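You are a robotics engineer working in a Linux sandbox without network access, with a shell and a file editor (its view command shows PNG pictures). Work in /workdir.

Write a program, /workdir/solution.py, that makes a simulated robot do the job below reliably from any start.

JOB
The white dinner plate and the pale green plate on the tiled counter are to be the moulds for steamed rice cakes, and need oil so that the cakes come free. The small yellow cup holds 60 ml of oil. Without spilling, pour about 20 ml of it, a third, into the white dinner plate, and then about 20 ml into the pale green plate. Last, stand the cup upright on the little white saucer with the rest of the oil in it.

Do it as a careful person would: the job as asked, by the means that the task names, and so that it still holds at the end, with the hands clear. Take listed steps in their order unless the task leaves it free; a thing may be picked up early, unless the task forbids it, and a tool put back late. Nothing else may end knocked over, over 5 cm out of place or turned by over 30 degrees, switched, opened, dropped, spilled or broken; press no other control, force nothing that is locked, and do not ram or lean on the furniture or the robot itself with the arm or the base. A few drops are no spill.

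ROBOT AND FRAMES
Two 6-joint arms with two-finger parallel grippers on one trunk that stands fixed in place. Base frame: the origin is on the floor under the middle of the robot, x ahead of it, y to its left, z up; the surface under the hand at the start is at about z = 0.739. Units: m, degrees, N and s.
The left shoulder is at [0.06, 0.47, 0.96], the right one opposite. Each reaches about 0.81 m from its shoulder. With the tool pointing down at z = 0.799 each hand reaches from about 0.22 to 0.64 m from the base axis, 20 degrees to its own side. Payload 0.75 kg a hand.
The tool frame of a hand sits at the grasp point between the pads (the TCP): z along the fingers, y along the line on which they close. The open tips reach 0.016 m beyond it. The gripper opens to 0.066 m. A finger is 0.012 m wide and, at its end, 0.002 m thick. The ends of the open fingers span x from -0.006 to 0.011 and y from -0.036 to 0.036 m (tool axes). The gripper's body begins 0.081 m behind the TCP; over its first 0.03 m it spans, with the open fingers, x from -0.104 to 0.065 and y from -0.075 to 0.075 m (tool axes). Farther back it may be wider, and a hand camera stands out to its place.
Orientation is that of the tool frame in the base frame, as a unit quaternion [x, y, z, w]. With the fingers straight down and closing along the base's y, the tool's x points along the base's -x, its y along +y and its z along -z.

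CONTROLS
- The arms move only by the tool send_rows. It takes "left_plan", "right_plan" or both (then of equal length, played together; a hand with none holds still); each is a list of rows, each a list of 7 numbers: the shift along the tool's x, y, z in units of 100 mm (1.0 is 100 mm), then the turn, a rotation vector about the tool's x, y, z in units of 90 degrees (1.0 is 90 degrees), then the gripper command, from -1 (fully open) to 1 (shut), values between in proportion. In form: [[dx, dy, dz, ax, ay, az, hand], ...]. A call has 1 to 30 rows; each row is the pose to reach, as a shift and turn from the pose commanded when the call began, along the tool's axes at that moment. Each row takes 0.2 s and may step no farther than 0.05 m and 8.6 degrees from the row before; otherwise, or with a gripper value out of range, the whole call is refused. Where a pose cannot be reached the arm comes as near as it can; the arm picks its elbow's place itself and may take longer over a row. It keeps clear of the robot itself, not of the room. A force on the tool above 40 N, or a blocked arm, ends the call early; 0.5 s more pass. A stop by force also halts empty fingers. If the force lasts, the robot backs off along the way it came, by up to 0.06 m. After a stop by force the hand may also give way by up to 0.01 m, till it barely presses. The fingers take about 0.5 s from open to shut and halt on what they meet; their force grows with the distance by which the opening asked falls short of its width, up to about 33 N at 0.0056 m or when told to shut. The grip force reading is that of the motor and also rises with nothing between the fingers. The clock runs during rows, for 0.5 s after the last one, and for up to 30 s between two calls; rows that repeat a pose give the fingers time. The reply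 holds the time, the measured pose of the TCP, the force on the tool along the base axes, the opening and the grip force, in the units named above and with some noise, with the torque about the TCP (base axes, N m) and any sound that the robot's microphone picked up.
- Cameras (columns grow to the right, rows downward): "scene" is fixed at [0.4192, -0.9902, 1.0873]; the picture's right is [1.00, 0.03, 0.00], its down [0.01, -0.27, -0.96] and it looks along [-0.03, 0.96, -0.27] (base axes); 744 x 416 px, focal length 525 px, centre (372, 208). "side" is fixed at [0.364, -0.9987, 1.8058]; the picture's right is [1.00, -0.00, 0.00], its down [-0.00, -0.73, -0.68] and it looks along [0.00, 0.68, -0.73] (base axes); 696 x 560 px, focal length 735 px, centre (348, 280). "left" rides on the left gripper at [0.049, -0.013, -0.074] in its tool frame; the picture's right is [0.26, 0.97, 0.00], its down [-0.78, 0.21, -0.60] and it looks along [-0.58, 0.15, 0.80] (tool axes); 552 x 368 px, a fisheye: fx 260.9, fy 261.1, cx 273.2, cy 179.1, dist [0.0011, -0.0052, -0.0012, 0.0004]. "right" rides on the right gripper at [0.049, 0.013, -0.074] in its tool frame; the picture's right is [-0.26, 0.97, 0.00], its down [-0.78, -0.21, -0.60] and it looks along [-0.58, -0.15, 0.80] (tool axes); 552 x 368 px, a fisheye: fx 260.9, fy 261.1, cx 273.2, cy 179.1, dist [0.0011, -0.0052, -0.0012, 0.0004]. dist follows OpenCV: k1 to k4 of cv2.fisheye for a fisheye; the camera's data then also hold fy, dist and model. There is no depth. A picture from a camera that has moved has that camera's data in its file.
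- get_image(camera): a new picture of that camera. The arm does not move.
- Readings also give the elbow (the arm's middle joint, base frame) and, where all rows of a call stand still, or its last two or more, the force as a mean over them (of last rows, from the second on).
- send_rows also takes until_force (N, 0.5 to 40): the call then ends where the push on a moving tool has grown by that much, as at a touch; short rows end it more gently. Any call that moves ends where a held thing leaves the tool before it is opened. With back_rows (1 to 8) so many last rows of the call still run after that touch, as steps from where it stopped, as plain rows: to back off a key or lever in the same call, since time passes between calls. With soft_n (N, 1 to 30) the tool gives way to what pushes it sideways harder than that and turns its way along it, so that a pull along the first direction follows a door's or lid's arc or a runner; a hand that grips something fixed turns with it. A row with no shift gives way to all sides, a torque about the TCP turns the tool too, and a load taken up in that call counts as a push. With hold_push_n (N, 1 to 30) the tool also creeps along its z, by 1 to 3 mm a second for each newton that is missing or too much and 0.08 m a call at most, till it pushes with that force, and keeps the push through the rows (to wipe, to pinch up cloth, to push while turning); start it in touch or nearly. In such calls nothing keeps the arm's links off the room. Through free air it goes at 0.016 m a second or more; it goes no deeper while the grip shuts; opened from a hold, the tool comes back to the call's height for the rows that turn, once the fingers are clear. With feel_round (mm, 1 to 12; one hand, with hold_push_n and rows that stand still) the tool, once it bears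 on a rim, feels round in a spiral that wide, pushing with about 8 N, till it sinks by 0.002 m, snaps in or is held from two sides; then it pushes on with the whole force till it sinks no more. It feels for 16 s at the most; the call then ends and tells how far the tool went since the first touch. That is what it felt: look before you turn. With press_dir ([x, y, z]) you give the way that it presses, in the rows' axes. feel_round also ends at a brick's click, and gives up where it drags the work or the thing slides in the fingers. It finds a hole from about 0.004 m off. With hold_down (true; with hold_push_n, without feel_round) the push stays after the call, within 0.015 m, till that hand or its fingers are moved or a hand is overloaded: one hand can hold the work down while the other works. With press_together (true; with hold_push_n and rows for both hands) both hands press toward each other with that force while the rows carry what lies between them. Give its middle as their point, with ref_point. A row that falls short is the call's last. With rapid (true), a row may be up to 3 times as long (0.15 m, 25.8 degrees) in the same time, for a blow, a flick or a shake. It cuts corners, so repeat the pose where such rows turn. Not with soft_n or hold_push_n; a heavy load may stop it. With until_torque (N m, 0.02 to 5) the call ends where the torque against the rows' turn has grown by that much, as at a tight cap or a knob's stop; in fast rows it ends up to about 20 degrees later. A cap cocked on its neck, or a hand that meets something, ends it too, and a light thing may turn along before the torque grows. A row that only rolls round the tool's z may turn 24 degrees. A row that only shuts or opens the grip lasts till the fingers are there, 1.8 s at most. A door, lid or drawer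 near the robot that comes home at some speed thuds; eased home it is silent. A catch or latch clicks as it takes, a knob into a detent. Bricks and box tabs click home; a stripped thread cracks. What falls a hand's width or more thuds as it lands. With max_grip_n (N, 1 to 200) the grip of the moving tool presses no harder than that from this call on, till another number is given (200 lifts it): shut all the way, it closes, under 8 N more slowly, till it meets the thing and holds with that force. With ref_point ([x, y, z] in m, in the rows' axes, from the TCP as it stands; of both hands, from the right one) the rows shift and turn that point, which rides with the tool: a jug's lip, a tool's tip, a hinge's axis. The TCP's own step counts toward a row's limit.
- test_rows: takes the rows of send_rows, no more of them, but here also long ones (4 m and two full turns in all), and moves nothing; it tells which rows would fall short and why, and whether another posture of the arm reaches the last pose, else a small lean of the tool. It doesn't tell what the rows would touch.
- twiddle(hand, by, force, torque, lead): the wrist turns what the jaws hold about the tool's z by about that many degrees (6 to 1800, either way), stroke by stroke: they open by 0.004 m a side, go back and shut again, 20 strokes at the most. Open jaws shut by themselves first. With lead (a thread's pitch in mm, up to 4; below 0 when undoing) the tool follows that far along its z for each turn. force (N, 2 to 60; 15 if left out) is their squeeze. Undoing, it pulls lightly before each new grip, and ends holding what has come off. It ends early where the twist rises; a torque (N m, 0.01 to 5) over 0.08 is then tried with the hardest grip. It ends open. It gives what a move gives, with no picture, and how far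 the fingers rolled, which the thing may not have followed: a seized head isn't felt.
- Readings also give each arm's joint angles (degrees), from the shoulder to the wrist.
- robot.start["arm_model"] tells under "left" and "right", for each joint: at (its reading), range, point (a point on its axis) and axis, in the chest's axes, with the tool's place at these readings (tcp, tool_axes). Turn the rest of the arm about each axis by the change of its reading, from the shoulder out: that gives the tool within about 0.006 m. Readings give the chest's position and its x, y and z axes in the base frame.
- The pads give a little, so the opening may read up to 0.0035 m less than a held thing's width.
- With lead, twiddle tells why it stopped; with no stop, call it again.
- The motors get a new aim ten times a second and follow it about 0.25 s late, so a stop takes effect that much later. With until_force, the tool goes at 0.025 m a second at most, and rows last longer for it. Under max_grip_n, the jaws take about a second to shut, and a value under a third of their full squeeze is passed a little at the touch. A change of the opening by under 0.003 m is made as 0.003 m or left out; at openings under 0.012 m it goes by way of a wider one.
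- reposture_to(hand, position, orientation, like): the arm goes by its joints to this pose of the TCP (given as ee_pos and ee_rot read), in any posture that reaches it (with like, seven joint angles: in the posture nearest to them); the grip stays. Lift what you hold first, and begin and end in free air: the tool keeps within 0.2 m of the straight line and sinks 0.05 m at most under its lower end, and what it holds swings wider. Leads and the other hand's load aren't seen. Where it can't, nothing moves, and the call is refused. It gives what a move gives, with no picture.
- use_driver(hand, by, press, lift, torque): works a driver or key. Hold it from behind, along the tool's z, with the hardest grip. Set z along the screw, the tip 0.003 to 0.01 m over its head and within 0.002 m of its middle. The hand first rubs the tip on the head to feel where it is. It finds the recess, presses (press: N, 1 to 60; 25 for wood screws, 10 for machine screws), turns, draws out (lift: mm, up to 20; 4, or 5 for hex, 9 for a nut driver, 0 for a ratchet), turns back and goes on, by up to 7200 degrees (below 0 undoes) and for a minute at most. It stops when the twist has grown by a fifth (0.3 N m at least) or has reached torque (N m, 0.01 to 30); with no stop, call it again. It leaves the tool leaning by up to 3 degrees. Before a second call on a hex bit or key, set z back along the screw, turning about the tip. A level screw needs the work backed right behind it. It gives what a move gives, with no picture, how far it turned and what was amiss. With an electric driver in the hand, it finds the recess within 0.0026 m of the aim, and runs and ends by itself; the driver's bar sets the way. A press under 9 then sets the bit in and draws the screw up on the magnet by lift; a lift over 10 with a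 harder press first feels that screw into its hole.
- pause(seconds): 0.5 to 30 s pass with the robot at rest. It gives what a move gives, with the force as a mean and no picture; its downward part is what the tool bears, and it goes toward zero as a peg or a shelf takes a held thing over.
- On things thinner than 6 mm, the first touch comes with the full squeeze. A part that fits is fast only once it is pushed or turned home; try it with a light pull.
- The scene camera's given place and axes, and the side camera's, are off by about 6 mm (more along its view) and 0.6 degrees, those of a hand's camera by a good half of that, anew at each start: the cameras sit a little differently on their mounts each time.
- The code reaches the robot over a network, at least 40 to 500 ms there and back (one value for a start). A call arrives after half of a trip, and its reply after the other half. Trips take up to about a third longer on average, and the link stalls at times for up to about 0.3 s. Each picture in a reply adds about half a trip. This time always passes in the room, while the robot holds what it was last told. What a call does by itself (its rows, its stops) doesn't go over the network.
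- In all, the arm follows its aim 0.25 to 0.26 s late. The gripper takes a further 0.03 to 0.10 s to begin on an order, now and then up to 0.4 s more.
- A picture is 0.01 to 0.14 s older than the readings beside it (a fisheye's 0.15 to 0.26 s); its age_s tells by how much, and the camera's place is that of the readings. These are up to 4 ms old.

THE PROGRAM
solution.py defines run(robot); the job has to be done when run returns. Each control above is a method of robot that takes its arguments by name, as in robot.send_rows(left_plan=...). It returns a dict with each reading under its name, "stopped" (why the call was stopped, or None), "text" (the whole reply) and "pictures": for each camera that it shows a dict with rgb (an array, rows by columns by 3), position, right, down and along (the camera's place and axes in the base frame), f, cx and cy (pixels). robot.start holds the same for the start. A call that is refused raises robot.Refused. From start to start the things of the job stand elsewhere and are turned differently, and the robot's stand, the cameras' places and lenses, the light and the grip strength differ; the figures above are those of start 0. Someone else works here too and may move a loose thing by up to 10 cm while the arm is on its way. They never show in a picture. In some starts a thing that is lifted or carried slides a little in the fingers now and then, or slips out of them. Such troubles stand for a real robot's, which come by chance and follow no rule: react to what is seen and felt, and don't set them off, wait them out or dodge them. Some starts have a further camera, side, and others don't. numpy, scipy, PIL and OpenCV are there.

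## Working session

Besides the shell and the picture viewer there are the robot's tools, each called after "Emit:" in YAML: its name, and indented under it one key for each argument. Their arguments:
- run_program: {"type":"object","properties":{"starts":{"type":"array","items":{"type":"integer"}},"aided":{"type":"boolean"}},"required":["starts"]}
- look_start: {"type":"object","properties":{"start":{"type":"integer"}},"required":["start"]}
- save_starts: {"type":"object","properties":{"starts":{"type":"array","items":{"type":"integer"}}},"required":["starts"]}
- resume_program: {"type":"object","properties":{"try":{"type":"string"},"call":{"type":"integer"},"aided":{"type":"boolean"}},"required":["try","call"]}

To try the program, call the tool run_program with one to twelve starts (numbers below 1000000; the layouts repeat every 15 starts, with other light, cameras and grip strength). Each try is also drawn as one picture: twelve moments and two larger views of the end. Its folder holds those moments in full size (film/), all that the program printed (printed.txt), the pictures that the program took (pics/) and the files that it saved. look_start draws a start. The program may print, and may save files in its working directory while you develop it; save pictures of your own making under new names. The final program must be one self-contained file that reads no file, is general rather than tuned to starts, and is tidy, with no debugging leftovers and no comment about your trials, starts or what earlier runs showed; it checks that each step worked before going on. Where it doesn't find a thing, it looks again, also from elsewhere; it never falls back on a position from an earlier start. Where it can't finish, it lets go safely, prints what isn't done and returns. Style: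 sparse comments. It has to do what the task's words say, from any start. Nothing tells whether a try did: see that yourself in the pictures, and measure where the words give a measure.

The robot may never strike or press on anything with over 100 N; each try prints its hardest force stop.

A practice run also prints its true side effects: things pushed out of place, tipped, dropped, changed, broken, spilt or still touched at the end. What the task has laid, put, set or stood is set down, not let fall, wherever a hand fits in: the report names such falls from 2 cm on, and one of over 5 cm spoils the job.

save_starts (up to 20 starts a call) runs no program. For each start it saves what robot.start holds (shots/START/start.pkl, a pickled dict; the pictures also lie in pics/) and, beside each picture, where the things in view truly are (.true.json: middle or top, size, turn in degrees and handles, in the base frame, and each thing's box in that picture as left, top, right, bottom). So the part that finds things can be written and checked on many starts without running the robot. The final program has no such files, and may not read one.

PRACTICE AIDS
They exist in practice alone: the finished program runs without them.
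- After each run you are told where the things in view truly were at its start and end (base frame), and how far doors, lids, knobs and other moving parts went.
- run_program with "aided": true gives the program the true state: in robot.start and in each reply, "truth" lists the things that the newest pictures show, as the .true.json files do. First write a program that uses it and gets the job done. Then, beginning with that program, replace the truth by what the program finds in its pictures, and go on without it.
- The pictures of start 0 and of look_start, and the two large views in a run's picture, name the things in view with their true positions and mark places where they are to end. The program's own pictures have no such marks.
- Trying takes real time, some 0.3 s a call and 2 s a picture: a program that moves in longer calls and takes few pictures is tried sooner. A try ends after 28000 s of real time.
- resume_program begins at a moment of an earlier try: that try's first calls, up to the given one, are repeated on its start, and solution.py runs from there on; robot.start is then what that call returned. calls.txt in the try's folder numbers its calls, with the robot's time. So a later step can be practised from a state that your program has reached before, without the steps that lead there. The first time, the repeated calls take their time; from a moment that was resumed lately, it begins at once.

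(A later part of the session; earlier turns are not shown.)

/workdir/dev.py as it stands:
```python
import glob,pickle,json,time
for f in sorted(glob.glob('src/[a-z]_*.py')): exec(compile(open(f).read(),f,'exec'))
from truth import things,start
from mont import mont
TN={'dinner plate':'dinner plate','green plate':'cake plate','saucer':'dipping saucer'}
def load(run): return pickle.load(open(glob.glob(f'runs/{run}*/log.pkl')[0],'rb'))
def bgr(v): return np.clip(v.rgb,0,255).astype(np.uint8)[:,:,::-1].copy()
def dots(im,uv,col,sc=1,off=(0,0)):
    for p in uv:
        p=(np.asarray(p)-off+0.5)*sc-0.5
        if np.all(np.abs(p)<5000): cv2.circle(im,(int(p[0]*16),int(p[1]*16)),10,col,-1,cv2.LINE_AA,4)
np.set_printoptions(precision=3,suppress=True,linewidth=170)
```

```bash
cd /workdir && cat src/d_cup.py src/h_oil.py
```

```text
def yellow_places(view):
    """Rough places of the cup's rim, from the yellow patches over the counter that are about its size."""
    labels, count = ndimage.label(cv2.morphologyEx(np.uint8(view.yellow > 0.6), cv2.MORPH_CLOSE, np.ones((3, 3))))
    points, uv = view.plan((0.5, 0.0), (0.26, 0.55), 0.003, COUNTER + 0.6 * CUP_HEIGHT)
    shown = view.sample(np.float32(labels), np.round(uv)) * view.inside(uv)
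    found = []
    for label in np.unique(shown)[1:]:
        place = points[shown == label].mean(0)
        size = np.sum(labels == label) * (np.linalg.norm(place - view.position) / view.focal[0] / 0.055) ** 2
        if 0.2 < size < 2.5:
            found.append((size, place + 0.4 * CUP_HEIGHT * UP))
    return [place for _, place in sorted(found, key=lambda item: -item[0])]


def cup_layers(view):
    """Brightness and yellowness, both free of the exposure."""
    return view.logs @ np.float32([[1 / 3, 1 / 3, 1 / 3], [0.75, 0.75, -1.5]]).T


def cup_outline(view, pose):
    """Points on the rim's outer and inner edge, the foot and the two sides, and their outward directions."""
    middle, axis = pose
    eye = np.cross(np.cross(axis, view.position - middle), axis)
    share = min(RIM[0, 0] / np.linalg.norm(eye), 1)
    sides = np.repeat(share * unit(eye) + np.outer((1, -1), np.cross(axis, unit(eye))) * np.sqrt(1 - share ** 2), 12, 0)
    depths = np.tile(np.linspace(0.003, 0.046, 12), 2)[:, None]
    parts = [silhouette(view, pose, RIM, 60, 1), silhouette(view, pose, RIM, 60, -1),
             silhouette(view, (middle - CUP_HEIGHT * axis, axis), FOOT, 60),
             (middle - depths * axis + (RIM[0, 0] - TAPER * (depths + RIM[0, 1])) * sides, sides)]
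    return tuple(map(np.concatenate, zip(*parts)))


def edge_kinds(view, pose):
    """What each point of the outline is: the rim against the room, the body, the near lip, or a faint edge."""
    nearness = ring(pose, 60) @ (view.position - pose[0])
    near = nearness > RIM[0, 0]
    return np.concatenate([np.where(near, "faint", "rim"), np.where(nearness > 0.1 * nearness.max(), "lip", "faint"),
                           np.where(near, "body", "hidden"), np.full(24, "body" if near.any() else "hidden")])


def fit_cup(view, pose):
    """Fit the cup's outline from a near guess; gives its middle, its axis and how well they fit."""
    kinds, layers = edge_kinds(view, pose), cup_layers(view)
    rim, lip, body = ((kinds == kind)[:, None] for kind in ("rim", "lip", "body"))
    inner = (np.arange(len(kinds)) // 60 == 1)[:, None]
    pixels = 0.001 * view.focal[0] / np.linalg.norm(pose[0] - view.position)
    spread = np.array([0.01, 0.01, 0.01, 3 * DEG, 3 * DEG])

    def fit(change, used, windows):
        def edge_strength(uv, along):
            profile = sum(view.sample(layers, uv + along[:, None] * s) for s in (-1, 0, 1)) / 3
            light, yellow = np.moveaxis(-ndimage.gaussian_filter1d(profile, 2, 1, order=1, mode="nearest") * 4, -1, 0)
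            strength = np.hypot(np.where(inner, np.maximum(light, 0), light),
                                np.maximum(yellow, 0) * np.where(rim | lip | body, 1, 0.3)) ** 0.7
            within, beyond = (ndimage.shift(profile[..., 1], (0, by), order=0, mode="nearest") for by in (7, -9))
            strength *= np.where(rim | body, np.clip((0.95 - beyond) / 0.35, 0, 1), 1)
            strength *= np.where(rim, np.clip((within - beyond) / 0.3, 0, 1), 1)
            return strength, np.all(view.inside(uv), 1) & used

        return fit_outline(view, pose, lambda p: cup_outline(view, p), edge_strength, windows, spread, 0.06, change)

    clear = (rim | lip | body)[:, 0]
    rough = fit(np.zeros(5), clear, (2 + 2 * pixels, 2 + pixels, 2 + 0.5 * pixels, 2))[0]
    change, cover, seen, error, height = fit(rough, kinds != "hidden", (2, 1.5, 1.25))
    middle, axis = posed(pose, change)
    good = error < 0.6 + 0.15 * pixels
    return {"middle": middle, "axis": axis, "cover": cover, "seen": np.mean(seen[clear]), "good": good, "kinds": kinds,
            "fits": np.sum(good & clear) / max(np.sum(seen & clear), 1),
            "score": np.sum(np.sqrt(height) * np.exp(-(error / (0.5 + 0.1 * pixels)) ** 2))}


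def is_cup(cup):
    return cup is not None and cup["seen"] > 0.6 and cup["fits"] > 0.5


def track_cup(view, poses, reach):
    """Find the cup within reach of one of these poses."""
    distance = np.linalg.norm(poses[0][0] - view.position)
    step = max(reach / 8, 0.0012)
    blur = max(0.55 * step * view.focal[0] / distance, 1.0)
    light, yellow = np.moveaxis(cup_layers(view), -1, 0)
    layers = cv2.GaussianBlur(np.dstack([np.clip(yellow, 0, 1), 0.5 * yellow + light]), (0, 0), blur)
    span = np.arange(-reach, reach + 1e-6, step)
    shifts = np.stack(np.meshgrid(span[::2], span, span, indexing="ij"), -1)
    shifts = shifts[..., ::-1] @ swing(UP, unit(poses[0][0] - view.position)).T
    guesses = []
    for pose in poses:
        kinds = edge_kinds(view, pose)
        used = np.flatnonzero(np.isin(kinds, ("rim", "lip", "body")))[::2]
        points, outward = (part[used] for part in cup_outline(view, pose))
        moved, gap = points + shifts.reshape(-1, 1, 3), outward * blur * distance / view.focal[0]
        inner, outer = view.project(moved - gap), view.project(moved + gap)
        fall = np.tanh((view.sample(layers, inner) - view.sample(layers, outer)) / 0.4)
        score = np.sum(np.where(kinds[used] == "lip", fall[..., 1], fall[..., 0]) * view.inside(outer), 1)
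        score = score.reshape(shifts.shape[:3])
        guesses += [(score[spot], (pose[0] + shifts[spot], pose[1])) for spot in peaks(score, 3, 3)]
    found = [fit_cup(view, pose) for _, pose in sorted(guesses, key=lambda guess: -guess[0])[:3]]
    return max(found, key=lambda cup: cup["score"], default=None)


def oil_level(view, pose):
    """Fit a plane to the oil's edge on the far wall; gives its depth under the rim on the axis and its normal."""
    middle, axis = pose
    far = unit(np.cross(np.cross(axis, middle - view.position), axis))
    side = np.cross(axis, far)
    angles = np.arange(-100, 100.1, 2) * DEG
    outward = np.cos(angles)[:, None] * far + np.sin(angles)[:, None] * side
    step = 0.0002
    depths = np.arange(0.0015, 0.047, step)
    wall = middle + outward[:, None] * (RIM[2, 0] - TAPER * depths[:, None]) - depths[:, None] * axis
    ray = view.position - wall
    passing = wall + ray * ((depths - 0.0008) / (ray @ axis))[..., None] - middle
    visible = np.linalg.norm(np.cross(passing, axis), axis=-1) < RIM[2, 0] - np.minimum(0.001, 0.1 * depths)
    visible &= -np.sum(unit(ray) * outward[:, None], -1) > 0.2
    # The oil's edge is less yellow and less red than the wall, also where a film of oil clings to it.
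    layers = view.sample(view.logs @ np.float32([[0.45, 0.45, -0.9], [2.5, -1.0, 0.0]]).T, view.project(wall))
    fall = np.linalg.norm(np.maximum(-ndimage.gaussian_filter(layers, (1, 2.5, 0), (0, 1, 0), mode="nearest"), 0), axis=-1)
    fall = np.sqrt(np.clip(fall / 0.04, 0, 1.5)) * visible * (fall == ndimage.maximum_filter1d(fall, 7, 1))
    yellow = layers[..., 0] / max(np.percentile(layers[:, 4, 0], 75), 0.1)
    above = np.mean(np.cumsum(yellow, 1), 0) / np.arange(1, len(depths) + 1)
    below = ndimage.shift(yellow, (0, -6), order=0, mode="nearest")
    fall *= np.clip(5 * above - 2, 0, 1) * np.clip(4 - 5 * below, 0, 1)

    basis = np.column_stack([np.ones_like(angles), np.cos(angles), np.sin(angles)])
    level = np.array([0.0, far[2], side[2]]) * RIM[2, 0]
    slants = level[1:] + np.stack(np.meshgrid(*[np.arange(-0.003, 0.0031, 0.0004)] * 2), -1).reshape(-1, 2)
    rows = np.arange(len(depths))[:, None, None] + np.int32(np.round(slants @ basis[:, 1:].T / step))
    ridges = np.pad(ndimage.gaussian_filter1d(fall, 1.5, 1), ((0, 0), (1, 1)))
    votes = ridges[np.arange(len(angles)), np.clip(rows + 1, 0, len(depths) + 1)].sum(-1)
    row, slant = np.unravel_index(votes.argmax(), votes.shape)
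    plane = np.array([depths[row], *slants[slant]])
    prior = np.diag([0.0, 0.3, 0.3])
    for window in (0.0006, 0.0005, 0.0004):
        near = fall * np.exp(-0.5 * ((depths - (basis @ plane)[:, None]) / window) ** 2)
        weight, edge = np.minimum(near.max(1), 1) ** 2, depths[near.argmax(1)]
        if weight.sum() < 15:
            return None
        plane = np.linalg.solve(basis.T @ (basis * weight[:, None]) + prior, basis.T @ (weight * edge) + prior @ level)
    radius = RIM[2, 0] - TAPER * plane[0]
    return {"depth": plane[0], "up": unit(axis + (plane[1] * far + plane[2] * side) / radius), "support": weight.sum(),
            "line": middle + outward * radius - (basis @ plane)[:, None] * axis}


def handle_votes(view, cup):
    """For each 3 degrees of bearing, how well a handle on that side agrees with the picture."""
    pose = cup["middle"], cup["axis"]
    outward = ring(pose, 120)
    free = (1 - cup_mask(view, pose)) * ((view.grey > 0.3 * view.white) | (view.yellow > 0.3))
    uv = view.project(pose[0] + outward[:, None] * HANDLE[:, :1] + HANDLE[:, 1:] * pose[1])
    votes = np.sum((view.sample(view.yellow, uv) - 0.4) * view.sample(free, uv) * view.inside(uv), 1)
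    return ndimage.gaussian_filter1d(votes, 1.5, mode="wrap"), outward



def oil_under(depth, tilt=0.0):
    """Millilitres in the cup under a surface that crosses its axis this far below the rim."""
    depths = (np.arange(200) + 0.5) * FLOOR / 200
    radii = RIM[2, 0] - TAPER * depths
    cut = np.clip((depth - depths) / max(np.tan(tilt), 0.02) / radii, -1, 1)
    return 1e6 * FLOOR * np.mean(radii ** 2 * (np.arccos(cut) - cut * np.sqrt(1 - cut ** 2)))


def tilt_leaving(millilitres):
    """The tilt at which the cup keeps so much."""
    tilts = np.arange(5, 80) * DEG
    kept = np.array([oil_under(RIM[1, 0] * np.tan(tilt) - BEAD / np.cos(tilt), tilt) for tilt in tilts])
    return np.interp(-millilitres, -kept, tilts)


def pouring(hold, plate, facing, tilt):
    """Tool poses with the cup's lip and foot over the plate's middle, as low as the cup and the hand allow."""
    height = CUP_HEIGHT * np.cos(tilt) + np.interp(tilt, (0, 30 * DEG), (0.02, 0.008))
    lip = plate - 0.012 * heading(facing) + height * UP
    position, axes = stance(hold, lip + RIM[0, 0] * (heading(facing) * np.cos(tilt) + UP * np.sin(tilt)), facing, tilt)
    lowest = (position + axes @ HOUSING)[..., 2:]
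    return position + np.maximum(plate[2] + 0.012 - lowest, 0) * UP, axes
```

```bash
cd /workdir && cat src/b_view.py src/c_dish.py src/e_kin.py
```

```text
class View:
    """A white-balanced picture with its camera."""

    def __init__(self, picture, gain=None):
        self.position = np.array(picture["position"], float)
        u, _, vt = np.linalg.svd(np.column_stack([picture["right"], picture["down"], picture["along"]]))
        self.axes = u @ vt
        self.focal = np.array([picture["f"], picture.get("fy", picture["f"])], float)
        self.middle = np.array([picture["cx"], picture["cy"]], float)
        self.dist = np.array(picture["dist"]) if picture.get("model") == "fisheye" else None
        raw = np.asarray(picture["rgb"], np.float32)[..., :3]
        self.gain = self.white_gain(raw) if gain is None else gain
        self.rgb = cv2.GaussianBlur(raw * self.gain, (0, 0), 0.6)
        red, green, blue = np.moveaxis(self.rgb, -1, 0)
        self.grey = (red + green + blue) / 3
        self.white = float(np.percentile(self.grey, 88))
        self.logs = np.log(self.rgb + 0.1 * self.white)
        strength = (np.minimum(red, green) - blue - 0.5 * np.abs(red - 1.08 * green)) / (self.grey + 0.15 * self.white)
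        self.yellow = np.clip((cv2.GaussianBlur(strength, (0, 0), 0.7) - 0.27) / 0.2, 0, 1)
        self.held = None

    def white_gain(self, raw):
        x, y = np.meshgrid(np.arange(0.35, 0.75, 0.01), np.arange(-0.45, 0.45, 0.01))
        uv = self.project(np.dstack([x, y, np.full_like(x, COUNTER)]))
        colours = self.sample(raw, uv)[self.inside(uv, raw.shape)]
        if len(colours) < 50:
            colours = raw.reshape(-1, 3)
        level = colours.mean(1)
        bright = colours[level >= 0.7 * np.percentile(level, 90)] + 1
        return 1 / np.median(bright / bright.mean(1, keepdims=True), 0).astype(np.float32)

    def bend(self, angle):
        square, k = angle * angle, self.dist
        return 1 + square * (k[0] + square * (k[1] + square * (k[2] + square * k[3])))

    def project(self, points):
        local = (points - self.position) @ self.axes
        if self.dist is None:
            return local[..., :2] / np.maximum(local[..., 2:], 1e-3) * self.focal + self.middle
        radius = np.maximum(np.hypot(local[..., 0], local[..., 1]), 1e-12)
        angle = np.arctan2(radius, local[..., 2])
        return local[..., :2] * (angle * self.bend(angle) / radius)[..., None] * self.focal + self.middle

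    def inside(self, uv, shape=None):
        rows, columns = (shape or self.grey.shape)[:2]
        ok = (uv[..., 0] > 2) & (uv[..., 0] < columns - 3) & (uv[..., 1] > 2) & (uv[..., 1] < rows - 3)
        if self.dist is not None:
            ok &= np.linalg.norm(uv - self.middle, axis=-1) < 0.48 * columns
        return ok

    @staticmethod
    def sample(image, uv):
        grid = np.clip(uv, -1e4, 1e4).astype(np.float32)
        if grid.ndim == 2:
            return cv2.remap(image, grid[None], None, cv2.INTER_LINEAR)[0]
        return cv2.remap(image, grid, None, cv2.INTER_LINEAR)

    def shows(self, uv, mask):
        return (self.sample(mask, uv) > 0.5) & self.inside(uv)

    def plan(self, centre, half, step, height):
        """Points of a level grid, and their pixels."""
        x, y = np.meshgrid(np.arange(-half[0], half[0], step) + centre[0],
                           np.arange(-half[1], half[1], step) + centre[1], indexing="ij")
        points = np.dstack([x, y, np.full_like(x, height)])
        return points, self.project(points)

    def rescaled(self, point, factor):
        """Where a thing is that looks so many times its size when taken to be at this point."""
        return self.position + (point - self.position) / factor


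def posed(pose, change):
    """A (middle, axis) pose after a shift and a tilt."""
    frame = swing(UP, pose[1])
    return pose[0] + change[:3], unit(frame @ np.array([change[3], change[4], 1.0]))


def fit_outline(view, pose, outline, edge_strength, windows, spread, least, change=np.zeros(5)):
    """Slide a round thing's outline onto the picture's edges.

    outline(pose) gives points and their outward directions; spread is how far the pose may be off.
    Returns the change of pose, the covariance of its shift and, for each point, whether it is seen,
    its edge's distance and its strength.
    """
    for window in windows:
        points, outward = outline(posed(pose, change))
        uv = view.project(points)
        ray = unit(points - view.position)
        along = unit(view.project(points + 1e-4 * np.cross(ray, outward)) - uv)
        normal = np.column_stack([along[:, 1], -along[:, 0]])
        normal *= np.sign(np.sum(normal * (view.project(points + 1e-4 * outward) - uv), 1))[:, None]
        offsets = np.arange(-window - 1.5, window + 1.51, 0.25)
        strength, seen = edge_strength(uv[:, None] + normal[:, None] * offsets[None, :, None], along)
        peak = (strength >= np.roll(strength, 1, 1)) & (strength >= np.roll(strength, -1, 1))
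        strength = strength * peak * (np.abs(offsets) <= window)
        best = np.argmax(strength * np.exp(-0.5 * (offsets / (window + 0.5)) ** 2), 1)
        height = strength[np.arange(len(best)), best] * seen
        weight = 2 * np.clip(height / least - 0.5, 0, 1)
        edge = uv + normal * offsets[best][:, None]

        def misfit(trial):
            return np.sum((view.project(outline(posed(pose, trial))[0]) - edge) * normal, 1)

        error = -offsets[best]
        slope = np.column_stack([(misfit(change + nudge) - error) / 1e-5 for nudge in np.eye(5) * 1e-5])
        step = np.zeros(5)
        for _ in range(6):
            trust = weight / (1 + ((error + slope @ step) / max(0.5, 0.3 * window)) ** 2)
            known = slope.T @ (slope * trust[:, None])
            step = -np.linalg.solve(known + np.diag(spread ** -2.0), slope.T @ (trust * error) + change / spread ** 2)
        change = change + step
    # Neighbouring edge points err alike, so they count as only a few.
    cover = np.linalg.inv(known * 3 / len(points) + np.diag((3 * spread) ** -2.0))[:3, :3]
    return change, cover, seen, np.where(weight > 0.8, np.abs(misfit(change)), np.inf), height


def ring(pose, count):
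    """Outward unit vectors round a pose's axis."""
    return heading(np.arange(count) * 2 * np.pi / count) @ swing(UP, pose[1]).T


def silhouette(view, pose, profile, count, sign=1):
    """Points on the outer (or inner) edge of a round thing as this camera sees it, and their outward directions."""
    outward = ring(pose, count)
    middle, axis = pose
    across = unit(np.cross(np.cross(axis, outward), middle + profile[1, 0] * outward - view.position))
    across *= sign * np.sign(np.sum(across * outward, 1))[:, None]
    corners = profile[np.argmax(np.column_stack([np.sum(across * outward, 1), across @ axis]) @ profile.T, 1)]
    return middle + corners[:, :1] * outward + corners[:, 1:] * axis, across


def cup_mask(view, pose):
    """The part of the picture that the cup's body covers."""
    body = np.concatenate([pose[0] + 0.0265 * ring(pose, 36) - depth * pose[1] for depth in (0, CUP_HEIGHT)])
    hull = cv2.convexHull(np.int32(np.clip(view.project(body), -2000, 2000)))
    return cv2.fillConvexPoly(np.zeros(view.grey.shape, np.float32), hull, 1)


def peaks(score, count, gap):
    top = (score == ndimage.maximum_filter(score, size=(len(score), gap, gap), mode="nearest")) & (score > 0)
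    spots = np.argwhere(top)
    return [tuple(s) for s in spots[np.argsort(-score[top])[:count]]]



def clear_of_hand(view):
    """Where neither a dark hand nor the cup is in the way."""
    if not hasattr(view, "clear"):
        dark = cv2.morphologyEx(np.uint8(view.grey < 0.3 * view.white), cv2.MORPH_OPEN, np.ones((7, 7)))
        blocked = np.float32(dark | (view.yellow > 0.3))
        if view.held is not None:
            blocked = np.maximum(blocked, cup_mask(view, view.held))
        view.clear = 1 - cv2.dilate(blocked, np.ones((7, 7)))
    return view.clear


def dish_layers(view, name):
    """The dish's tint and the brightness; at its rim one of them falls, also where a shadow lies."""
    tint = (-0.5, 0.9, -0.4) if name == "green plate" else (0.6, 0.4, -1.0)
    return view.logs @ np.float32([tint, (0.04, 0.04, 0.04)]).T


def dish_colour(view, name):
    """Which pixels have the colour of this dish."""
    red, green, blue = np.moveaxis(cv2.GaussianBlur(view.logs, (0, 0), 1.5), -1, 0)
    low, high = (0.025, 0.11) if name == "green plate" else (-0.055, 0.015)
    return np.float32((low < green - red) & (green - red < high) & (np.abs(green - blue - 0.05) < 0.042))


def dish_candidates(view, name, centre, half, count):
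    """Places that have the dish's colour and an edge round them at its radius."""
    radius, height = DISHES[name]
    step = 0.002 if radius < 0.06 else 0.003
    points, uv = view.plan(centre, np.asarray(half) + 1.15 * radius, step, COUNTER + height)
    plan = cv2.GaussianBlur(view.sample(cv2.GaussianBlur(dish_layers(view, name), (0, 0), 0.9), uv), (0, 0), 0.8)
    seen = cv2.erode(np.float32(view.shows(uv, clear_of_hand(view))), np.ones((3, 3)))
    fall = -(cv2.Sobel(plan, -1, 0, 1) + 1j * cv2.Sobel(plan, -1, 1, 0)) / 8
    power = np.abs(fall) / (np.abs(fall) + 0.004) * seen[..., None] * (1, 0.6)
    turns = [np.sum(power * np.exp(1j * n * np.angle(fall)), -1) for n in (1, 2, 3)]
    span = np.arange(-int(1.2 * radius / step), int(1.2 * radius / step) + 1) * step
    offset = -(span[:, None] + 1j * span[None, :])

    def mean(image, mask, least=0.25):
        return fftconvolve(image, mask / np.abs(mask).sum(), "same").real / np.maximum(
            fftconvolve(seen, np.abs(mask) / np.abs(mask).sum(), "same"), least)

    match = mean(view.sample(dish_colour(view, name), uv) * seen, np.abs(np.abs(offset) / radius - 0.75) < 0.12, 0.1)
    factors = np.arange(0.88, 1.13, step / radius)
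    bands = [np.exp(-0.5 * ((np.abs(offset) - factor * radius) / (0.7 * step)) ** 2) for factor in factors]
    scores = np.array([sum(share * mean(turns[n], band * np.exp(-1j * (n + 1) * np.angle(offset)), 0.5)
                           for n, share in enumerate((1, 2, 1))) for band in bands])
    near = np.all(np.abs(points[..., :2] - centre[:2]) <= half, -1) & (match > 0.4)
    return [view.rescaled(points[i, j], factors[k])
            for k, i, j in peaks(scores * match * near, count, int(0.3 * radius / step) | 1)]


def fit_dish(view, name, middle):
    """Fit a dish's outline; gives the middle of its rim, how much of it is seen and fits, and how its colour matches."""
    radius, height = DISHES[name]
    layers, clear = dish_layers(view, name), clear_of_hand(view)
    profile = np.array([[radius, 0], [0.99 * radius, -0.002], [0.55 * radius, -height]])

    def edge_strength(uv, along):
        across = sum(view.sample(layers, uv + along[:, None] * s) for s in (-3, -1.5, 0, 1.5, 3)) / 5
        tint, light = (-4 * ndimage.gaussian_filter1d(across[..., n], blur, 1, order=1, mode="nearest")
                       for n, blur in enumerate((4, 2.5)))
        return np.maximum(tint, 0) + np.maximum(light, -0.2 * light), np.mean(view.shows(uv, clear), 1) > 0.8

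    wide = np.clip(0.005 * view.focal[0] / np.linalg.norm(middle - view.position), 3, 8)
    spread = np.array([0.01, 0.01, 0.01, 1.0 * DEG, 1.0 * DEG])
    change, cover, seen, error, _ = fit_outline(view, (middle, UP), lambda pose: silhouette(view, pose, profile, 120),
                                                edge_strength, (wide, wide, 0.6 * wide, 2.5, 2.5), spread, 0.004)
    pose = posed((middle, UP), change)
    uv = view.project(np.concatenate([pose[0] + share * radius * ring(pose, 60) for share in (0.7, 0.8, 0.9)]))
    shown = view.shows(uv, clear)
    return {"middle": pose[0], "cover": cover, "seen": seen.mean(),
            "fits": np.sum(seen & (error < 1.2)) / max(seen.sum(), 1),
            "colour": view.sample(dish_colour(view, name), uv) @ shown / max(shown.sum(), 10),
            "slant": angle_between(view.position - pose[0], UP)}


def is_dish(dish, expected):
    """Whether a fit is a dish; less of it need be seen where one is expected."""
    least_seen, least_fits = (0.22, 0.72) if expected else (0.55, 0.85)
    return dish["seen"] > least_seen and dish["fits"] > least_fits and dish["colour"] > 0.6 and dish["slant"] < 64 * DEG

class Linkage:
    """An arm's geometry. Joints: waist, shoulder, elbow, forearm roll, wrist bend, wrist roll."""

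    def __init__(self, model, chest):
        point = np.array(model["point"], float)
        self.shoulder = point[1] + chest
        self.upper = np.linalg.norm(point[3] - point[1])
        self.fore = np.linalg.norm(point[5] - point[3])
        self.hand = np.linalg.norm(model["tcp"] - point[5])

    def joints(self, position, axes):
        """Joint angles for one tool pose or many; a pose too far away gives a straight elbow."""
        z = axes[..., 2]
        wrist = position - self.hand * z - self.shoulder
        reach = np.linalg.norm(wrist, axis=-1)
        waist = np.arctan2(wrist[..., 1], wrist[..., 0])
        elbow = np.arccos(np.clip((reach ** 2 - self.upper ** 2 - self.fore ** 2) / (2 * self.upper * self.fore), -1, 1))
        shoulder = (np.arcsin(wrist[..., 2] / reach)
                    + np.arctan2(self.fore * np.sin(elbow), self.upper + self.fore * np.cos(elbow)))
        slope = (shoulder - elbow)[..., None]
        forearm = heading(waist) * np.cos(slope) + UP * np.sin(slope)
        level = heading(waist + np.pi / 2)
        hinge = unit(np.cross(forearm, z))
        return np.stack([waist, shoulder, elbow, twist(level, hinge, forearm),
                         np.arccos(np.clip(np.sum(forearm * z, -1), -1, 1)), twist(hinge, axes[..., 1], z)], -1)

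    def chain(self, q):
        """The tool's position and axes, and each joint's place and axis."""
        out, level = heading(q[0]), heading(q[0] + np.pi / 2)
        elbow = self.shoulder + self.upper * (out * np.cos(q[1]) + UP * np.sin(q[1]))
        forearm = out * np.cos(q[1] - q[2]) + UP * np.sin(q[1] - q[2])
        wrist = elbow + self.fore * forearm
        hinge = turn(forearm * q[3]) @ level
        z = turn(hinge * q[4]) @ forearm
        y = turn(z * q[5]) @ hinge
        return (wrist + self.hand * z, np.column_stack([np.cross(y, z), y, z]),
                np.array([self.shoulder, self.shoulder, elbow, wrist, wrist, wrist]),
                np.array([UP, -level, level, forearm, hinge, z]))

    def pose(self, q):
        return self.chain(q)[:2]
```

```bash
cd /workdir && cat src/f_arm.py src/g_chart.py
```

```text
LIMITS = np.array([[-170, 170], [12, 160], [22, 155], [-165, 165], [14, 120], [-165, 165]]) * DEG
EASE = np.array([10, 10, 25, 30, 16, 30]) * DEG
ROW_TIME = 0.2
# How far each joint trails its command when it moves backward and forward.
LAG = np.array([[-0.15, -0.5, -0.4, -0.3, -0.4, -0.2], [0.15, 1.25, 0.4, 0.3, 0.2, 0.2]]) * DEG
FINGERTIP = np.array([0.0087, 0.0336, 0.016])


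class Unfinished(Exception):
    """The job cannot be carried on."""


class Upset(Exception):
    """A step went wrong and has to be begun again."""


def hold_at(lean):
    """The cup's pose in the tool frame for a grasp that leans toward the camera's side."""
    axis = np.array([-np.sin(lean), 0.0, -np.cos(lean)])
    return PINCH + GRASP_DEPTH * axis, axis


def stance(hold, place, facing, tilt=0.0):
    """Tool poses with the held cup's rim at place, the tool's x along facing, and the cup tipped away from it."""
    middle, axis = hold
    side = unit(np.cross(axis, [1.0, 0.0, 0.0]))
    tilt = np.asarray(tilt)[..., None]
    top, level = np.broadcast_arrays(UP * np.cos(tilt) - heading(facing) * np.sin(tilt), heading(facing + np.pi / 2))
    axes = np.stack([np.cross(level, top), level, top], -1) @ np.array([np.cross(side, axis), side, axis])
    return place - axes @ middle, axes


def backed_off(pose, height):
    """A pose drawn back along the fingers till it is so much higher."""
    position, axes = pose
    return position + axes[:, 2] * height / min(axes[2, 2], -0.7), axes


def ramp(seconds, ease):
    """Shares of a way for each row, with a gentle start and end."""
    total = seconds + ease if seconds > ease else 2 * np.sqrt(seconds * ease)
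    count = max(int(np.ceil(total / ROW_TIME)), 2)
    time = (np.arange(count) + 0.5) * ROW_TIME
    speed = np.minimum(np.minimum(time, time[::-1]), ease)
    return np.cumsum(speed) / speed.sum()


class Arm:
    """One arm with its camera. Its poses are corrected by errors: six joint offsets, the camera's shift and turn."""

    def __init__(self, robot, side, errors):
        self.robot, self.side, self.errors = robot, side, errors
        self.linkage = Linkage(robot.start["arm_model"][side], np.array(robot.start["chest position"]))
        self.read(robot.start)
        self.command = self.q.copy()
        self.grip = -1.0
        self.hold = self.offset = None
        self.parked = False
        self.learnt_lag = np.zeros((2, 6))
        view = View(robot.start["pictures"][side])
        position, axes = self.linkage.pose(self.q)
        self.gain = view.gain
        self.mount = axes.T @ (view.position - position), axes.T @ view.axes

    def read(self, reply):
        axes = Rotation.from_quat(reply[self.side + "_ee_rot"]).as_matrix()
        self.q = self.linkage.joints(np.array(reply[self.side + "_ee_pos"]), axes)
        self.width = reply[self.side + "_grip_width"]

    def pose(self):
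        return self.linkage.pose(self.q + self.errors[:6])

    def facing(self):
        return bearing(self.pose()[1][:, 1]) + np.pi / 2

    def joints(self, position, axes):
        return self.linkage.joints(position, axes) - self.errors[:6]

    def look(self, picture=None):
        view = View(picture or self.robot.get_image(camera=self.side)["pictures"][self.side], self.gain)
        axes = view.axes @ self.mount[1].T
        view.arm, view.q = self, self.linkage.joints(view.position - axes @ self.mount[0], axes)
        self.aim(view)
        return view

    def aim(self, view):
        """Set a view's camera by the errors as now known."""
        view.tool = position, axes = self.linkage.pose(view.q + self.errors[:6])
        view.position = position + axes @ (self.mount[0] + self.errors[6:9])
        view.axes = axes @ turn(self.errors[9:12]) @ self.mount[1]
        if self.hold is not None:
            view.held = position + axes @ self.hold[0], axes @ self.hold[1]

    def strain(self, position, axes):
        """A cost that grows near the joints' limits and is infinite beyond them."""
        q = self.joints(position, axes)
        room = np.minimum(q - LIMITS[:, 0], LIMITS[:, 1] - q) / EASE
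        return np.where(room.min(-1) > 0, np.sum(np.clip(1 - room, 0, 1) ** 2, -1), np.inf)

    def effort(self, hold, place, facing):
        """The strain of standing the cup at a place and lifting it there."""
        return np.maximum(*(self.strain(*stance(hold, place + rise * UP, facing)) for rise in (0, CARRY)))

    def inward(self, place):
        return bearing(place - self.linkage.shoulder) + np.pi

    def within_reach(self, position, axes):
        wrist = position - self.linkage.hand * axes[:, 2] - self.linkage.shoulder
        most = np.sqrt((self.linkage.upper + self.linkage.fore - 0.004) ** 2 - wrist[2] ** 2)
        return position - unit(flat(wrist)) * max(np.linalg.norm(wrist[:2]) - most, 0), axes

    def send(self, path, **options):
        """Play joint commands as rows."""
        position, axes = self.linkage.pose(self.command)
        rows = []
        for q in path:
            goal = self.linkage.pose(q)
            rows.append([*(axes.T @ (goal[0] - position) * 10), *(rotvec_of(axes.T @ goal[1]) * 2 / np.pi), self.grip])
        reply = self.robot.send_rows(**{self.side + "_plan": np.array(rows).tolist()}, **options)
        self.read(reply)
        self.command = path[-1]
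        trouble = reply["stopped"] or next((key for key in reply if "out of reach" in key), None)
        if trouble:
            self.command = self.q.copy()
        self.check_hold()
        if trouble:
            raise Upset(f"the {self.side} arm was stopped ({trouble})")

    def check_hold(self):
        if self.hold is not None and self.width < 0.043:
            self.hold = None
            raise Upset("the cup slipped out of the fingers")

    def wait(self, seconds):
        self.read(self.robot.pause(seconds=seconds))
        self.check_hold()

    def lag(self, q):
        """The shoulder trails more when it lifts a long reach or the cup."""
        reach = self.linkage.upper * np.cos(q[1]) + self.linkage.fore * np.cos(q[1] - q[2])
        lag = LAG + self.learnt_lag
        lag[1, 1] += (3.3 * (reach - 0.5) + 1.5 * reach * (self.hold is not None)) * DEG
        return lag

    def relax(self):
        """Stop pressing on what the hand has met."""
        self.send(np.linspace(self.command, self.q + LAG.mean(0), 3)[1:])

    def follow(self, poses, learn=True):
        """Go through poses, leading each joint by its lag."""
        path = np.array([self.joints(*self.within_reach(*pose)) for pose in poses])
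        lead, last, commands = self.command - self.q, self.q, [self.command]
        run = np.zeros(6)
        for q in path:
            step = np.where(np.abs(q - last) > 0.3 * DEG / len(path), q - last, 0)
            run = np.where(run * step < 0, step, run + step)
            wanted = np.select([run < 0, run > 0], self.lag(q), lead)
            lead, last = lead + np.clip(wanted - lead, -1.0 * DEG, 1.0 * DEG), q
            commands += self.steps(commands[-1], q + lead)
        for first in range(1, len(commands), 30):
            self.send(commands[first:first + 30])
        if learn:
            change = np.clip(self.command - self.q - self.lag(self.q), -0.6 * DEG, 0.6 * DEG)
            self.learnt_lag += 0.5 * change * np.array([run < -0.4 * DEG, run > 0.4 * DEG])

    def steps(self, start, end):
        """Joint commands from start to end, none of them too far for one row."""
        (here, axes), (there, goal) = self.linkage.pose(start), self.linkage.pose(end)
        size = max(np.linalg.norm(there - here) / 0.048, np.linalg.norm(rotvec_of(axes.T @ goal)) / (8.4 * DEG),
                   np.abs(end - start).max() / (14 * DEG))
        return list(np.linspace(start, end, int(size) + 2)[1:])

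    def route(self, start, end, pivot):
        """A way between two poses on which the pivot goes straight and the wrist does not wind up."""
        points = [position + axes @ pivot for position, axes in (start, end)]
        facings = [self.inward(position) + wrap(bearing(axes[:, 1]) + np.pi / 2 - self.inward(position))
                   for position, axes in (start, end)]
        first, last = (turn(-facing * UP) @ pose[1] for facing, pose in zip(facings, (start, end)))
        tip = rotvec_of(first.T @ last)

        def pose(share):
            axes = turn(np.interp(share, (0, 1), facings) * UP) @ first @ turn(share * tip)
            return points[0] + share * (points[1] - points[0]) - axes @ pivot, axes

        return pose, np.hypot(facings[1] - facings[0], np.linalg.norm(tip))

    def move(self, goal, speed=None, spin=38 * DEG, learn=True):
        self.parked = False
        loaded = self.hold is not None
        speed = speed or (0.11 if loaded else 0.2)
        ease = 0.8 if loaded else 0.5
        start = self.pose()
        pose, angle = self.route(start, goal, self.hold[0] if loaded else np.zeros(3))
        seconds = max(np.linalg.norm(goal[0] - start[0]) / speed, angle / spin)
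        legs = int(seconds / (28 * ROW_TIME - ease)) + 1
        for leg in range(legs):
            self.follow([pose((leg + share) / legs) for share in ramp(seconds / legs, ease)], learn)

    def settle(self, goal, tolerance, speed=None):
        """Move, and make up for what the joints' friction has left."""
        self.move(goal, speed)
        for _ in range(3):
            if np.linalg.norm(self.pose()[0] - self.within_reach(*goal)[0]) < tolerance:
                break
            self.move(goal, 0.05)

    def set_grip(self, grip, **options):
        self.grip = grip
        self.send([self.command] * 3, **options)


ARM_SPREAD = np.array([1.2 * DEG, 1.2 * DEG, 1.5 * DEG, 2.5 * DEG, 2.5 * DEG, 2.5 * DEG, 0.0025, 0.002, 0.003,
                       0.35 * DEG, 0.35 * DEG, 0.35 * DEG])
ARM_DRIFT = np.array([0.05, 0.08, 0.08, 0.15, 0.15, 0.15, 0, 0, 0, 0, 0, 0]) * DEG
THINGS = [*DISHES, "cup"]


class Chart:
    """A Kalman filter over the errors of both arms and the places of the things."""

    def __init__(self):
        self.state = np.zeros(24 + 2 * len(THINGS))
        self.cover = np.diag(np.concatenate([ARM_SPREAD, ARM_SPREAD, np.ones(2 * len(THINGS))]) ** 2)
        self.slots = {"left": np.arange(12), "right": np.arange(12, 24)}
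        self.slots.update({name: 24 + 2 * number + np.arange(2) for number, name in enumerate(THINGS)})
        self.heights = {name: COUNTER + height for name, (_, height) in DISHES.items()}
        self.heights["cup"] = COUNTER + CUP_HEIGHT
        self.known = set()

    def errors(self, side):
        return self.state[self.slots[side][0]:][:12]

    def place(self, name):
        return np.append(self.state[self.slots[name]], self.heights[name])

    def put(self, name, place):
        slot = self.slots[name]
        self.state[slot] = place[:2]
        self.cover[slot] = self.cover[:, slot] = 0
        self.cover[slot, slot] = 0.1 ** 2
        self.known.add(name)

    def drift(self, side):
        self.cover[self.slots[side], self.slots[side]] += ARM_DRIFT ** 2

    def slope(self, view, point):
        """How a point seen in this view moves with the state."""
        _, axes, places, hinges = view.arm.linkage.chain(view.q + view.arm.errors[:6])
        slope = np.zeros((3, len(self.state)))
        slope[:, self.slots[view.arm.side]] = np.vstack(
            [np.cross(hinges, point - places), axes.T, np.cross(axes.T, point - view.position)]).T
        return slope

    def update(self, view, slope, error, noise, gate=3.5):
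        spread = np.linalg.inv(slope @ self.cover @ slope.T + noise)
        if error @ spread @ error > gate ** 2:
            return False
        gain = self.cover @ slope.T @ spread
        self.state -= gain @ error
        self.cover -= gain @ slope @ self.cover
        view.arm.aim(view)
        return True

    def enter_point(self, view, name, point, cover):
        """Take in a thing seen at point, with that covariance. Gives the point as then corrected."""
        ray = point - view.position
        local = ray @ view.axes
        noise = cover + np.eye(3) * (0.002 ** 2 + 0.006 ** 2 * (ray @ ray)) + 0.01 ** 2 * np.outer(ray, ray)
        slope = self.slope(view, point)
        slope[[0, 1], self.slots[name]] = -1
        if abs(point[2] - self.heights[name]) > 0.005 + 3 * np.sqrt((slope @ self.cover @ slope.T + noise)[2, 2]):
            return None
        if name not in self.known or not self.update(view, slope, point - self.place(name), noise):
            self.put(name, point)
            self.update(view, slope, point - self.place(name), noise)
        return view.position + view.axes @ local

    def enter_up(self, view, up, doubt):
        slope = self.slope(view, view.position + up) - self.slope(view, view.position)
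        return self.update(view, slope[:2], up[:2], np.eye(2) * doubt ** 2)

    def enter_fingertips(self, view):
        """Correct the camera's mount by the open fingertips; tells whether both were seen."""
        tips = [view.tool[0] + view.tool[1] @ (FINGERTIP * (1, sign, 1)) for sign in (-1, 1)]
        seen = [find_fingertip(view, tip, view.tool[1] @ (1, -sign, 1)) for tip, sign in zip(tips, (-1, 1))]
        if any(point is None for point in seen):
            return False
        across = [swing(UP, unit(tip - view.position)).T[:2] for tip in tips]
        slope = np.vstack([rows @ self.slope(view, tip) for rows, tip in zip(across, tips)])
        slope[:, self.slots[view.arm.side][:6]] = 0
        error = np.concatenate([rows @ (point - tip) for rows, point, tip in zip(across, seen, tips)])
        return self.update(view, slope, error, np.eye(4) * 0.0005 ** 2)


def find_fingertip(view, tip, way):
    """The dark corner near tip that points that way."""
    ray = unit(tip - view.position)
    way = unit(way - (way @ ray) * ray)
    span = np.arange(-0.009, 0.009, 0.0002)
    points = tip + span[:, None, None] * way + span[None, :, None] * np.cross(ray, way)
    labels = ndimage.label(view.sample(view.grey, view.project(points)) < 0.42 * view.white)[0]
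    rows, columns = np.nonzero(labels == np.argmax(np.bincount(labels[0], minlength=2)[1:]) + 1)
    if len(rows) < 100 or rows.max() > len(span) - 6:
        return None
    end, wedge = rows >= rows.max() - 2, rows == rows.max() - 8
    if np.ptp(columns[end]) > 11 or not 10 < wedge.sum() < 26:
        return None
    return points[rows[end], columns[end]].mean(0)


def counter_front(views):
    """The x at which the bare counter most often ends toward the robot."""
    votes = np.linspace(0, 1, 43)
    for view in views:
        points, uv = view.plan((0.34, 0), (0.12, 0.25), 0.004, COUNTER)
        red, green, blue = np.moveaxis(view.sample(view.logs, uv), -1, 0)
        bare = (view.sample(view.grey, uv) > 0.5 * view.white) & (np.hypot(green - red, green - blue) < 0.07)
        inland = ndimage.minimum_filter1d(bare, 9, 0, origin=-4)
        ends = inland & (np.cumsum(inland, 0) == 1) & np.roll(view.inside(uv), 2, 0)
        votes = votes + ends[2:45].sum(1)
    return points[2 + ndimage.gaussian_filter1d(np.float32(votes), 2.5).argmax(), 0, 0]
```

```bash
cd /workdir && cat devlog.py fake.py build.sh tr.sh ed.py
```

```text
# ---- development logging ----
import pickle, time as _time, traceback as _tb, sys as _sys
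_LOG, _OUT, _S = [], [], {"truth": {}, "n": 0, "calls": 0, "t": 0, "pic": {}}
_TN = {'dinner plate': 'dinner plate', 'green plate': 'cake plate', 'saucer': 'dipping saucer', 'cup': 'small cup'}
def _r(a, k=1000, d=1): return str(np.round(np.asarray(a, float) * k, d).tolist()).replace(',', '')
def _say(*a): _OUT.append(f"{_S['calls']:3d} {_S['t']:6.1f} " + ' '.join(str(x) for x in a))
def _true(name):
    t = _S["truth"].get(_TN[name])
    if t is None: return None
    return np.array(t['centre']) + .0275 * UP - .019 * heading(t['yaw'] * DEG) if name == 'cup' else np.array([*t['centre'][:2], COUNTER + DISHES[name][1]])
class _Robot:
    def __init__(s, r):
        s.r = r; s.start = r.start; s.Refused = r.Refused; s.note(r.start)
    def note(s, r):
        for t in r.get('truth', []): _S["truth"][t['name']] = t
        _S['t'] = r.get('t', _S['t'])
    def __getattr__(s, name):
        def call(**kw):
            t = _time.time(); r = getattr(s.r, name)(**kw); _S['calls'] += 1; s.note(r)
            if name == 'get_image': _S['n'] += 1
            _LOG.append(dict(kind='call', name=name, call=_S['calls'], kw=kw, real=_time.time() - t,
                             reply={k: v for k, v in r.items() if k not in ('pictures', 'text')}))
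            odd = {k: v for k, v in r.items() if v is not None and not k.startswith(('left_', 'right_', 'chest', 'truth', 'text', 'pictures', 'taken', 'left joints', 'right joints')) and k != 't'}
            if odd: _say('!!', name, str(odd)[:400])
            return r
        return call
def _wrap(cls, name, after=None, before=None):
    f = getattr(cls, name) if cls else globals()[name]
    def g(*a, **k):
        if before: before(*a, **k)
        try: r = f(*a, **k)
        except (Upset, Unfinished) as e:
            if not getattr(e, 'told', 0): e.told = 1; _say('EXC', name, repr(e))
            raise
        if after: after(r, *a, **k)
        return r
    setattr(cls, name, g) if cls else globals().__setitem__(name, g)
def _follow(r, arm, poses, learn=True):
    p, R = arm.pose(); g = arm.within_reach(*poses[-1])
    _say(f'  move {arm.side} n={len(poses)} to', _r(g[0], d=0), 'err', _r(p - g[0]), _r(rotvec_of(R @ g[1].T), 1 / DEG), 'q', _r(arm.q, 1 / DEG, 0), 'lead', _r(arm.command - arm.q, 1 / DEG), 'w', arm.width)
    _LOG.append(dict(kind='move', call=_S['calls'], side=arm.side, path=np.array([arm.joints(*arm.within_reach(*x)) for x in poses]), q=arm.q.copy(), command=arm.command.copy(), loaded=arm.hold is not None, learn=learn))
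_wrap(Arm, 'follow', _follow)
def _look(view, arm, picture=None):
    view.n = 0 if picture else _S['n']
    t = _S['truth'].get('small cup')
    _say(f'pic {view.n} {arm.side}', _sys._getframe(3).f_code.co_name, t and (t['centre'], t['yaw'], t.get('tilt')))
    _LOG.append(dict(kind='look', n=view.n, call=_S['calls'], side=arm.side, q=view.q, errors=arm.errors.copy(), mount=arm.mount, gain=arm.gain, hold=arm.hold, truth=dict(_S['truth']),
                     places={n: _S['job'].chart.place(n) for n in _S['job'].chart.known} if 'job' in _S else {}))
_wrap(Arm, 'look', _look)
def _point(r, chart, view, name, point, doubt):
    doubt = np.sqrt(np.trace(doubt)) * 1e3
    t = _true(name)
    _say(f'    {name} seen', _r(point, d=0), 'REJECTED' if r is None else _r(r, d=0), '' if t is None else f'raw err {_r(point - t, d=0)} err {_r((point if r is None else r) - t, d=0)} map {_r((chart.place(name) - t)[:2], d=0)}', f'sd {doubt:.1f}', 'dq', _r(view.arm.errors[:6], 1 / DEG))
def _before_point(chart, view, name, point, doubt):
    _LOG.append(dict(kind='point', n=view.n, side=view.arm.side, q=view.q, name=name, local=(point - view.position) @ view.axes, doubt=doubt, true=_true(name), loaded=view.arm.hold is not None))
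_wrap(Chart, 'enter_point', _point, _before_point)
_wrap(Chart, 'enter_up', lambda r, chart, view, up, doubt: _say('    up', _r(up[:2], 1 / DEG), r, 'dq', _r(view.arm.errors[:6], 1 / DEG)),
      lambda chart, view, up, doubt: _LOG.append(dict(kind='up', n=view.n, side=view.arm.side, q=view.q, local=up @ view.axes, loaded=view.arm.hold is not None)))
_wrap(Chart, 'enter_fingertips', lambda r, chart, view: _say('    tips', r, _r(view.arm.errors[6:9])))
_wrap(Chart, 'put', lambda r, chart, name, place: _say('    put', name, _r(place, d=0)))
_wrap(Job, 'cup_in_hand', lambda r, job, view, hold: _say('    in hand', r and (_r(r[0]), _r(r[1][:2], 1 / DEG)), 'guess', _r(hold[0]), _r(hold[1][:2], 1 / DEG)))
_wrap(None, 'oil_level', lambda r, view, cup: _say('    level', r and (f"{r['depth'] * 1e3:.1f}", f"{oil_under(r['depth']):.1f} ml", int(r['support']))))
_wrap(Job, 'sight_cup', lambda r, job, view: _say('    cup', r is not None, 'handle', job.handle is not None and round(wrap(job.handle) / DEG)))
_wrap(Job, 'plan_grasp', lambda r, job, goal: _say('PLAN grasp', goal, r[0].side, 'lean', round(lean_of(r[1]) / DEG), 'facing', round(wrap(r[2]) / DEG), 'handle', job.handle is not None and round(wrap(job.handle) / DEG)))
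_wrap(Job, 'plan_spot', lambda r, job, arm, goal: _say('PLAN spot', goal, _r(r[0], d=0), round(r[1] / DEG), 'front', _r(counter_front(job.overviews[:6]), d=0)))
_wrap(Job, 'tip', None, lambda job, arm, plate, facing, tilt: _say('TIP', arm.side, f'facing {facing / DEG:.0f} tilt {tilt / DEG:.1f} oil {job.oil:.1f} err {job.tilt_error[arm] / DEG:.1f}'))
_wrap(Job, 'pour', lambda r, job, plate: _say('POURED', job.poured, job.oil))
_wrap(Job, 'search', None, lambda job, names: _say('SEARCH', names))
_wrap(Job, 'set_down', None, lambda job, arm, place, facing: _say('SET DOWN', _r(place, d=0)))
_wrap(Job, 'close_on', None, lambda job, arm, hold, place, facing: _say('CLOSE ON', _r(place, d=0)))
_wrap(Job, 'come_over'); _wrap(Job, 'persist'); _wrap(Job, 'take')
_wrap(Job, '__init__', lambda r, job, robot: _S.__setitem__('job', job))
_run = run
def run(robot):
    t = _time.time()
    try: _run(_Robot(robot))
    except Exception: _say(_tb.format_exc()); print(_tb.format_exc()[-600:])
    finally:
        _say('END', f'real {_time.time() - t:.0f}')
        job = _S['job']
        print('poured', {k: round(float(v), 1) for k, v in job.poured.items()}, 'left', job.oil and round(float(job.oil), 1), f"t {_S['t']} real {_time.time() - t:.0f}", [l[11:90] for l in _OUT if 'EXC' in l or 'SEARCH' in l or '!!' in l][:5])
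        open('trace.txt', 'w').write('\n'.join(_OUT) + '\n'); pickle.dump(_LOG, open('log.pkl', 'wb'))
"""Kinematic dry run of the planner: perception replaced by the truth."""
import sys,io,contextlib,os
from dev import *
import dev
G=vars(dev)
class Fake:
    class Refused(Exception): pass
    def __init__(s,i,jitter=None):
        s.start=start(i); th=things(i); s.t=0; s.rows=0; s.calls=0
        s.pos={n:np.array([*th[m]['centre'][:2],0.]) for n,m in {**TN,'cup':'small cup'}.items()}
        s.handle=th['small cup']['yaw']*DEG; s.front=0.35 if i==6 else 0.30
        s.pos['cup']-=.019*heading(s.handle)
        if jitter is not None: jitter(s)
        s.K={h:Linkage(s.start['arm_model'][h],np.array([0,0,.96])) for h in('left','right')}
        s.P={h:(np.array(s.start[h+'_ee_pos']),Rotation.from_quat(s.start[h+'_ee_rot']).as_matrix()) for h in s.K}
        s.w={h:.066 for h in s.K}; s.minbend=99; s.maxjump=0; s.viol=[]
    def reply(s):
        r={'stopped':None}
        for h,(p,R) in s.P.items():
            p=p.copy(); arm=[a for a in s.job.arms if a.side==h][0]
            if arm.hold is not None: p[2]+=max(0.794-(p+R@arm.hold[0])[2],0)
            r.update({h+'_ee_pos':p,h+'_ee_rot':Rotation.from_matrix(R).as_quat(),h+'_grip_width':s.w[h]})
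        return r
    def pause(s,seconds): s.t+=seconds; return s.reply()
    def send_rows(s,**kw):
        s.calls+=1
        for h in s.K:
            rows=kw.get(h+'_plan')
            if not rows: continue
            assert len(rows)<=30
            p0,R0=s.P[h]
            for r in rows:
                p,R=p0+R0@np.array(r[:3])/10,R0@turn(np.array(r[3:6])*np.pi/2)
                assert np.linalg.norm(p-s.P[h][0])<=.05 and np.linalg.norm(rotvec_of(R.T@s.P[h][1]))<=8.6*DEG
                q=s.K[h].joints(p,R)/DEG; s.minbend=min(s.minbend,q[4]); s.maxjump=max(s.maxjump,np.abs(q-s.K[h].joints(*s.P[h])/DEG).max())
                if q[1]<9 or q[2]<3 or q[2]>166 or abs(q[3])>174 or abs(q[5])>174 or q[4]>126: s.viol.append(np.round(q))
                s.P[h]=p,R; s.w[h]=.066 if r[6]<0 else .049
            s.t+=.5+.2*len(rows); s.rows+=len(rows)
        return s.reply()
def dry(i,jitter=None):
    R=Fake(i,jitter); out=[]
    class J(Job):
        def __init__(s,robot):
            super().__init__(robot); R.job=s; s.true_oil=60.
            G['LAG']*=0; Arm.lag=lambda s,q:np.zeros((2,6))
        def look(s,arm,picture=None):
            class V: pass
            v=V(); v.arm=arm; v.q=arm.q; arm.aim(v); return v
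        def sight_dish(s,view,name): s.chart.put(name,R.pos[name]); return s.chart.place(name)
        def sight_cup(s,view):
            if 'cup' not in s.chart.known: s.chart.put('cup',R.pos['cup']); s.handle=R.handle
            return s.chart.place('cup')
        def cup_in_hand(s,view,hold): return hold
        def gauge(s,arm): return s.true_oil
        def tip(s,arm,plate,facing,tilt):
            super().tip(arm,plate,facing,tilt); s.true_oil-=20; out.append(f'pour({arm.side[0]} f{facing/DEG:.0f} c{s.goal_costs(arm,arm.hold,PLATES[int(s.true_oil<30)]).min():.1f})')
        def close_on(s,arm,hold,place,facing):
            out.append(f'grasp({arm.side[0]} l{lean_of(hold)/DEG:.0f} o{wrap(s.handle-facing)/DEG:.0f} c{arm.effort(hold,place,facing):.1f})'); super().close_on(arm,hold,place,facing)
        def set_down(s,arm,place,facing):
            out.append(f'set({place[0]:.3f},{place[1]:.3f} c{arm.effort(arm.hold,place,facing):.1f})'); super().set_down(arm,place,facing)
    G['counter_front']=lambda v:R.front
    old=G['Job']; G['Job']=J; f=io.StringIO(); t=time.time()
    try:
        with contextlib.redirect_stdout(f): run(R)
    finally: G['Job']=old
    return R,f"{' '.join(out)} | rows {R.rows} calls {R.calls} bend {R.minbend:.0f} jump {R.maxjump:.0f} cpu {time.time()-t:.1f} {R.viol[:1] or ''} {f.getvalue().strip()}"
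if __name__=='__main__':
    for i in range(15): print(i,dry(i)[1])
#!/bin/bash
# build.sh [final | extra files...]
cd /workdir
if [ "$1" = final ]; then cat src/*.py > solution.py; else cat src/*.py "$@" devlog.py > solution.py; fi
python3 -m py_compile solution.py && wc -l solution.py
#!/bin/bash
# tr.sh run start from to : compact trace
awk -v a=$3 -v b=$4 '$1>=a && $1<=b' runs/$1_start$2/trace.txt | grep -v '    up \|tips' | sed 's/\.0\b//g; s/  */ /g; s/np.float64//g' | cut -c1-${5:-170}
def sub(f,a,b):
    f='/workdir/src/'+f if '/' not in f else f
    s=open(f).read(); assert s.count(a)==1,(f,s.count(a),a); open(f,'w').write(s.replace(a,b,1))
```

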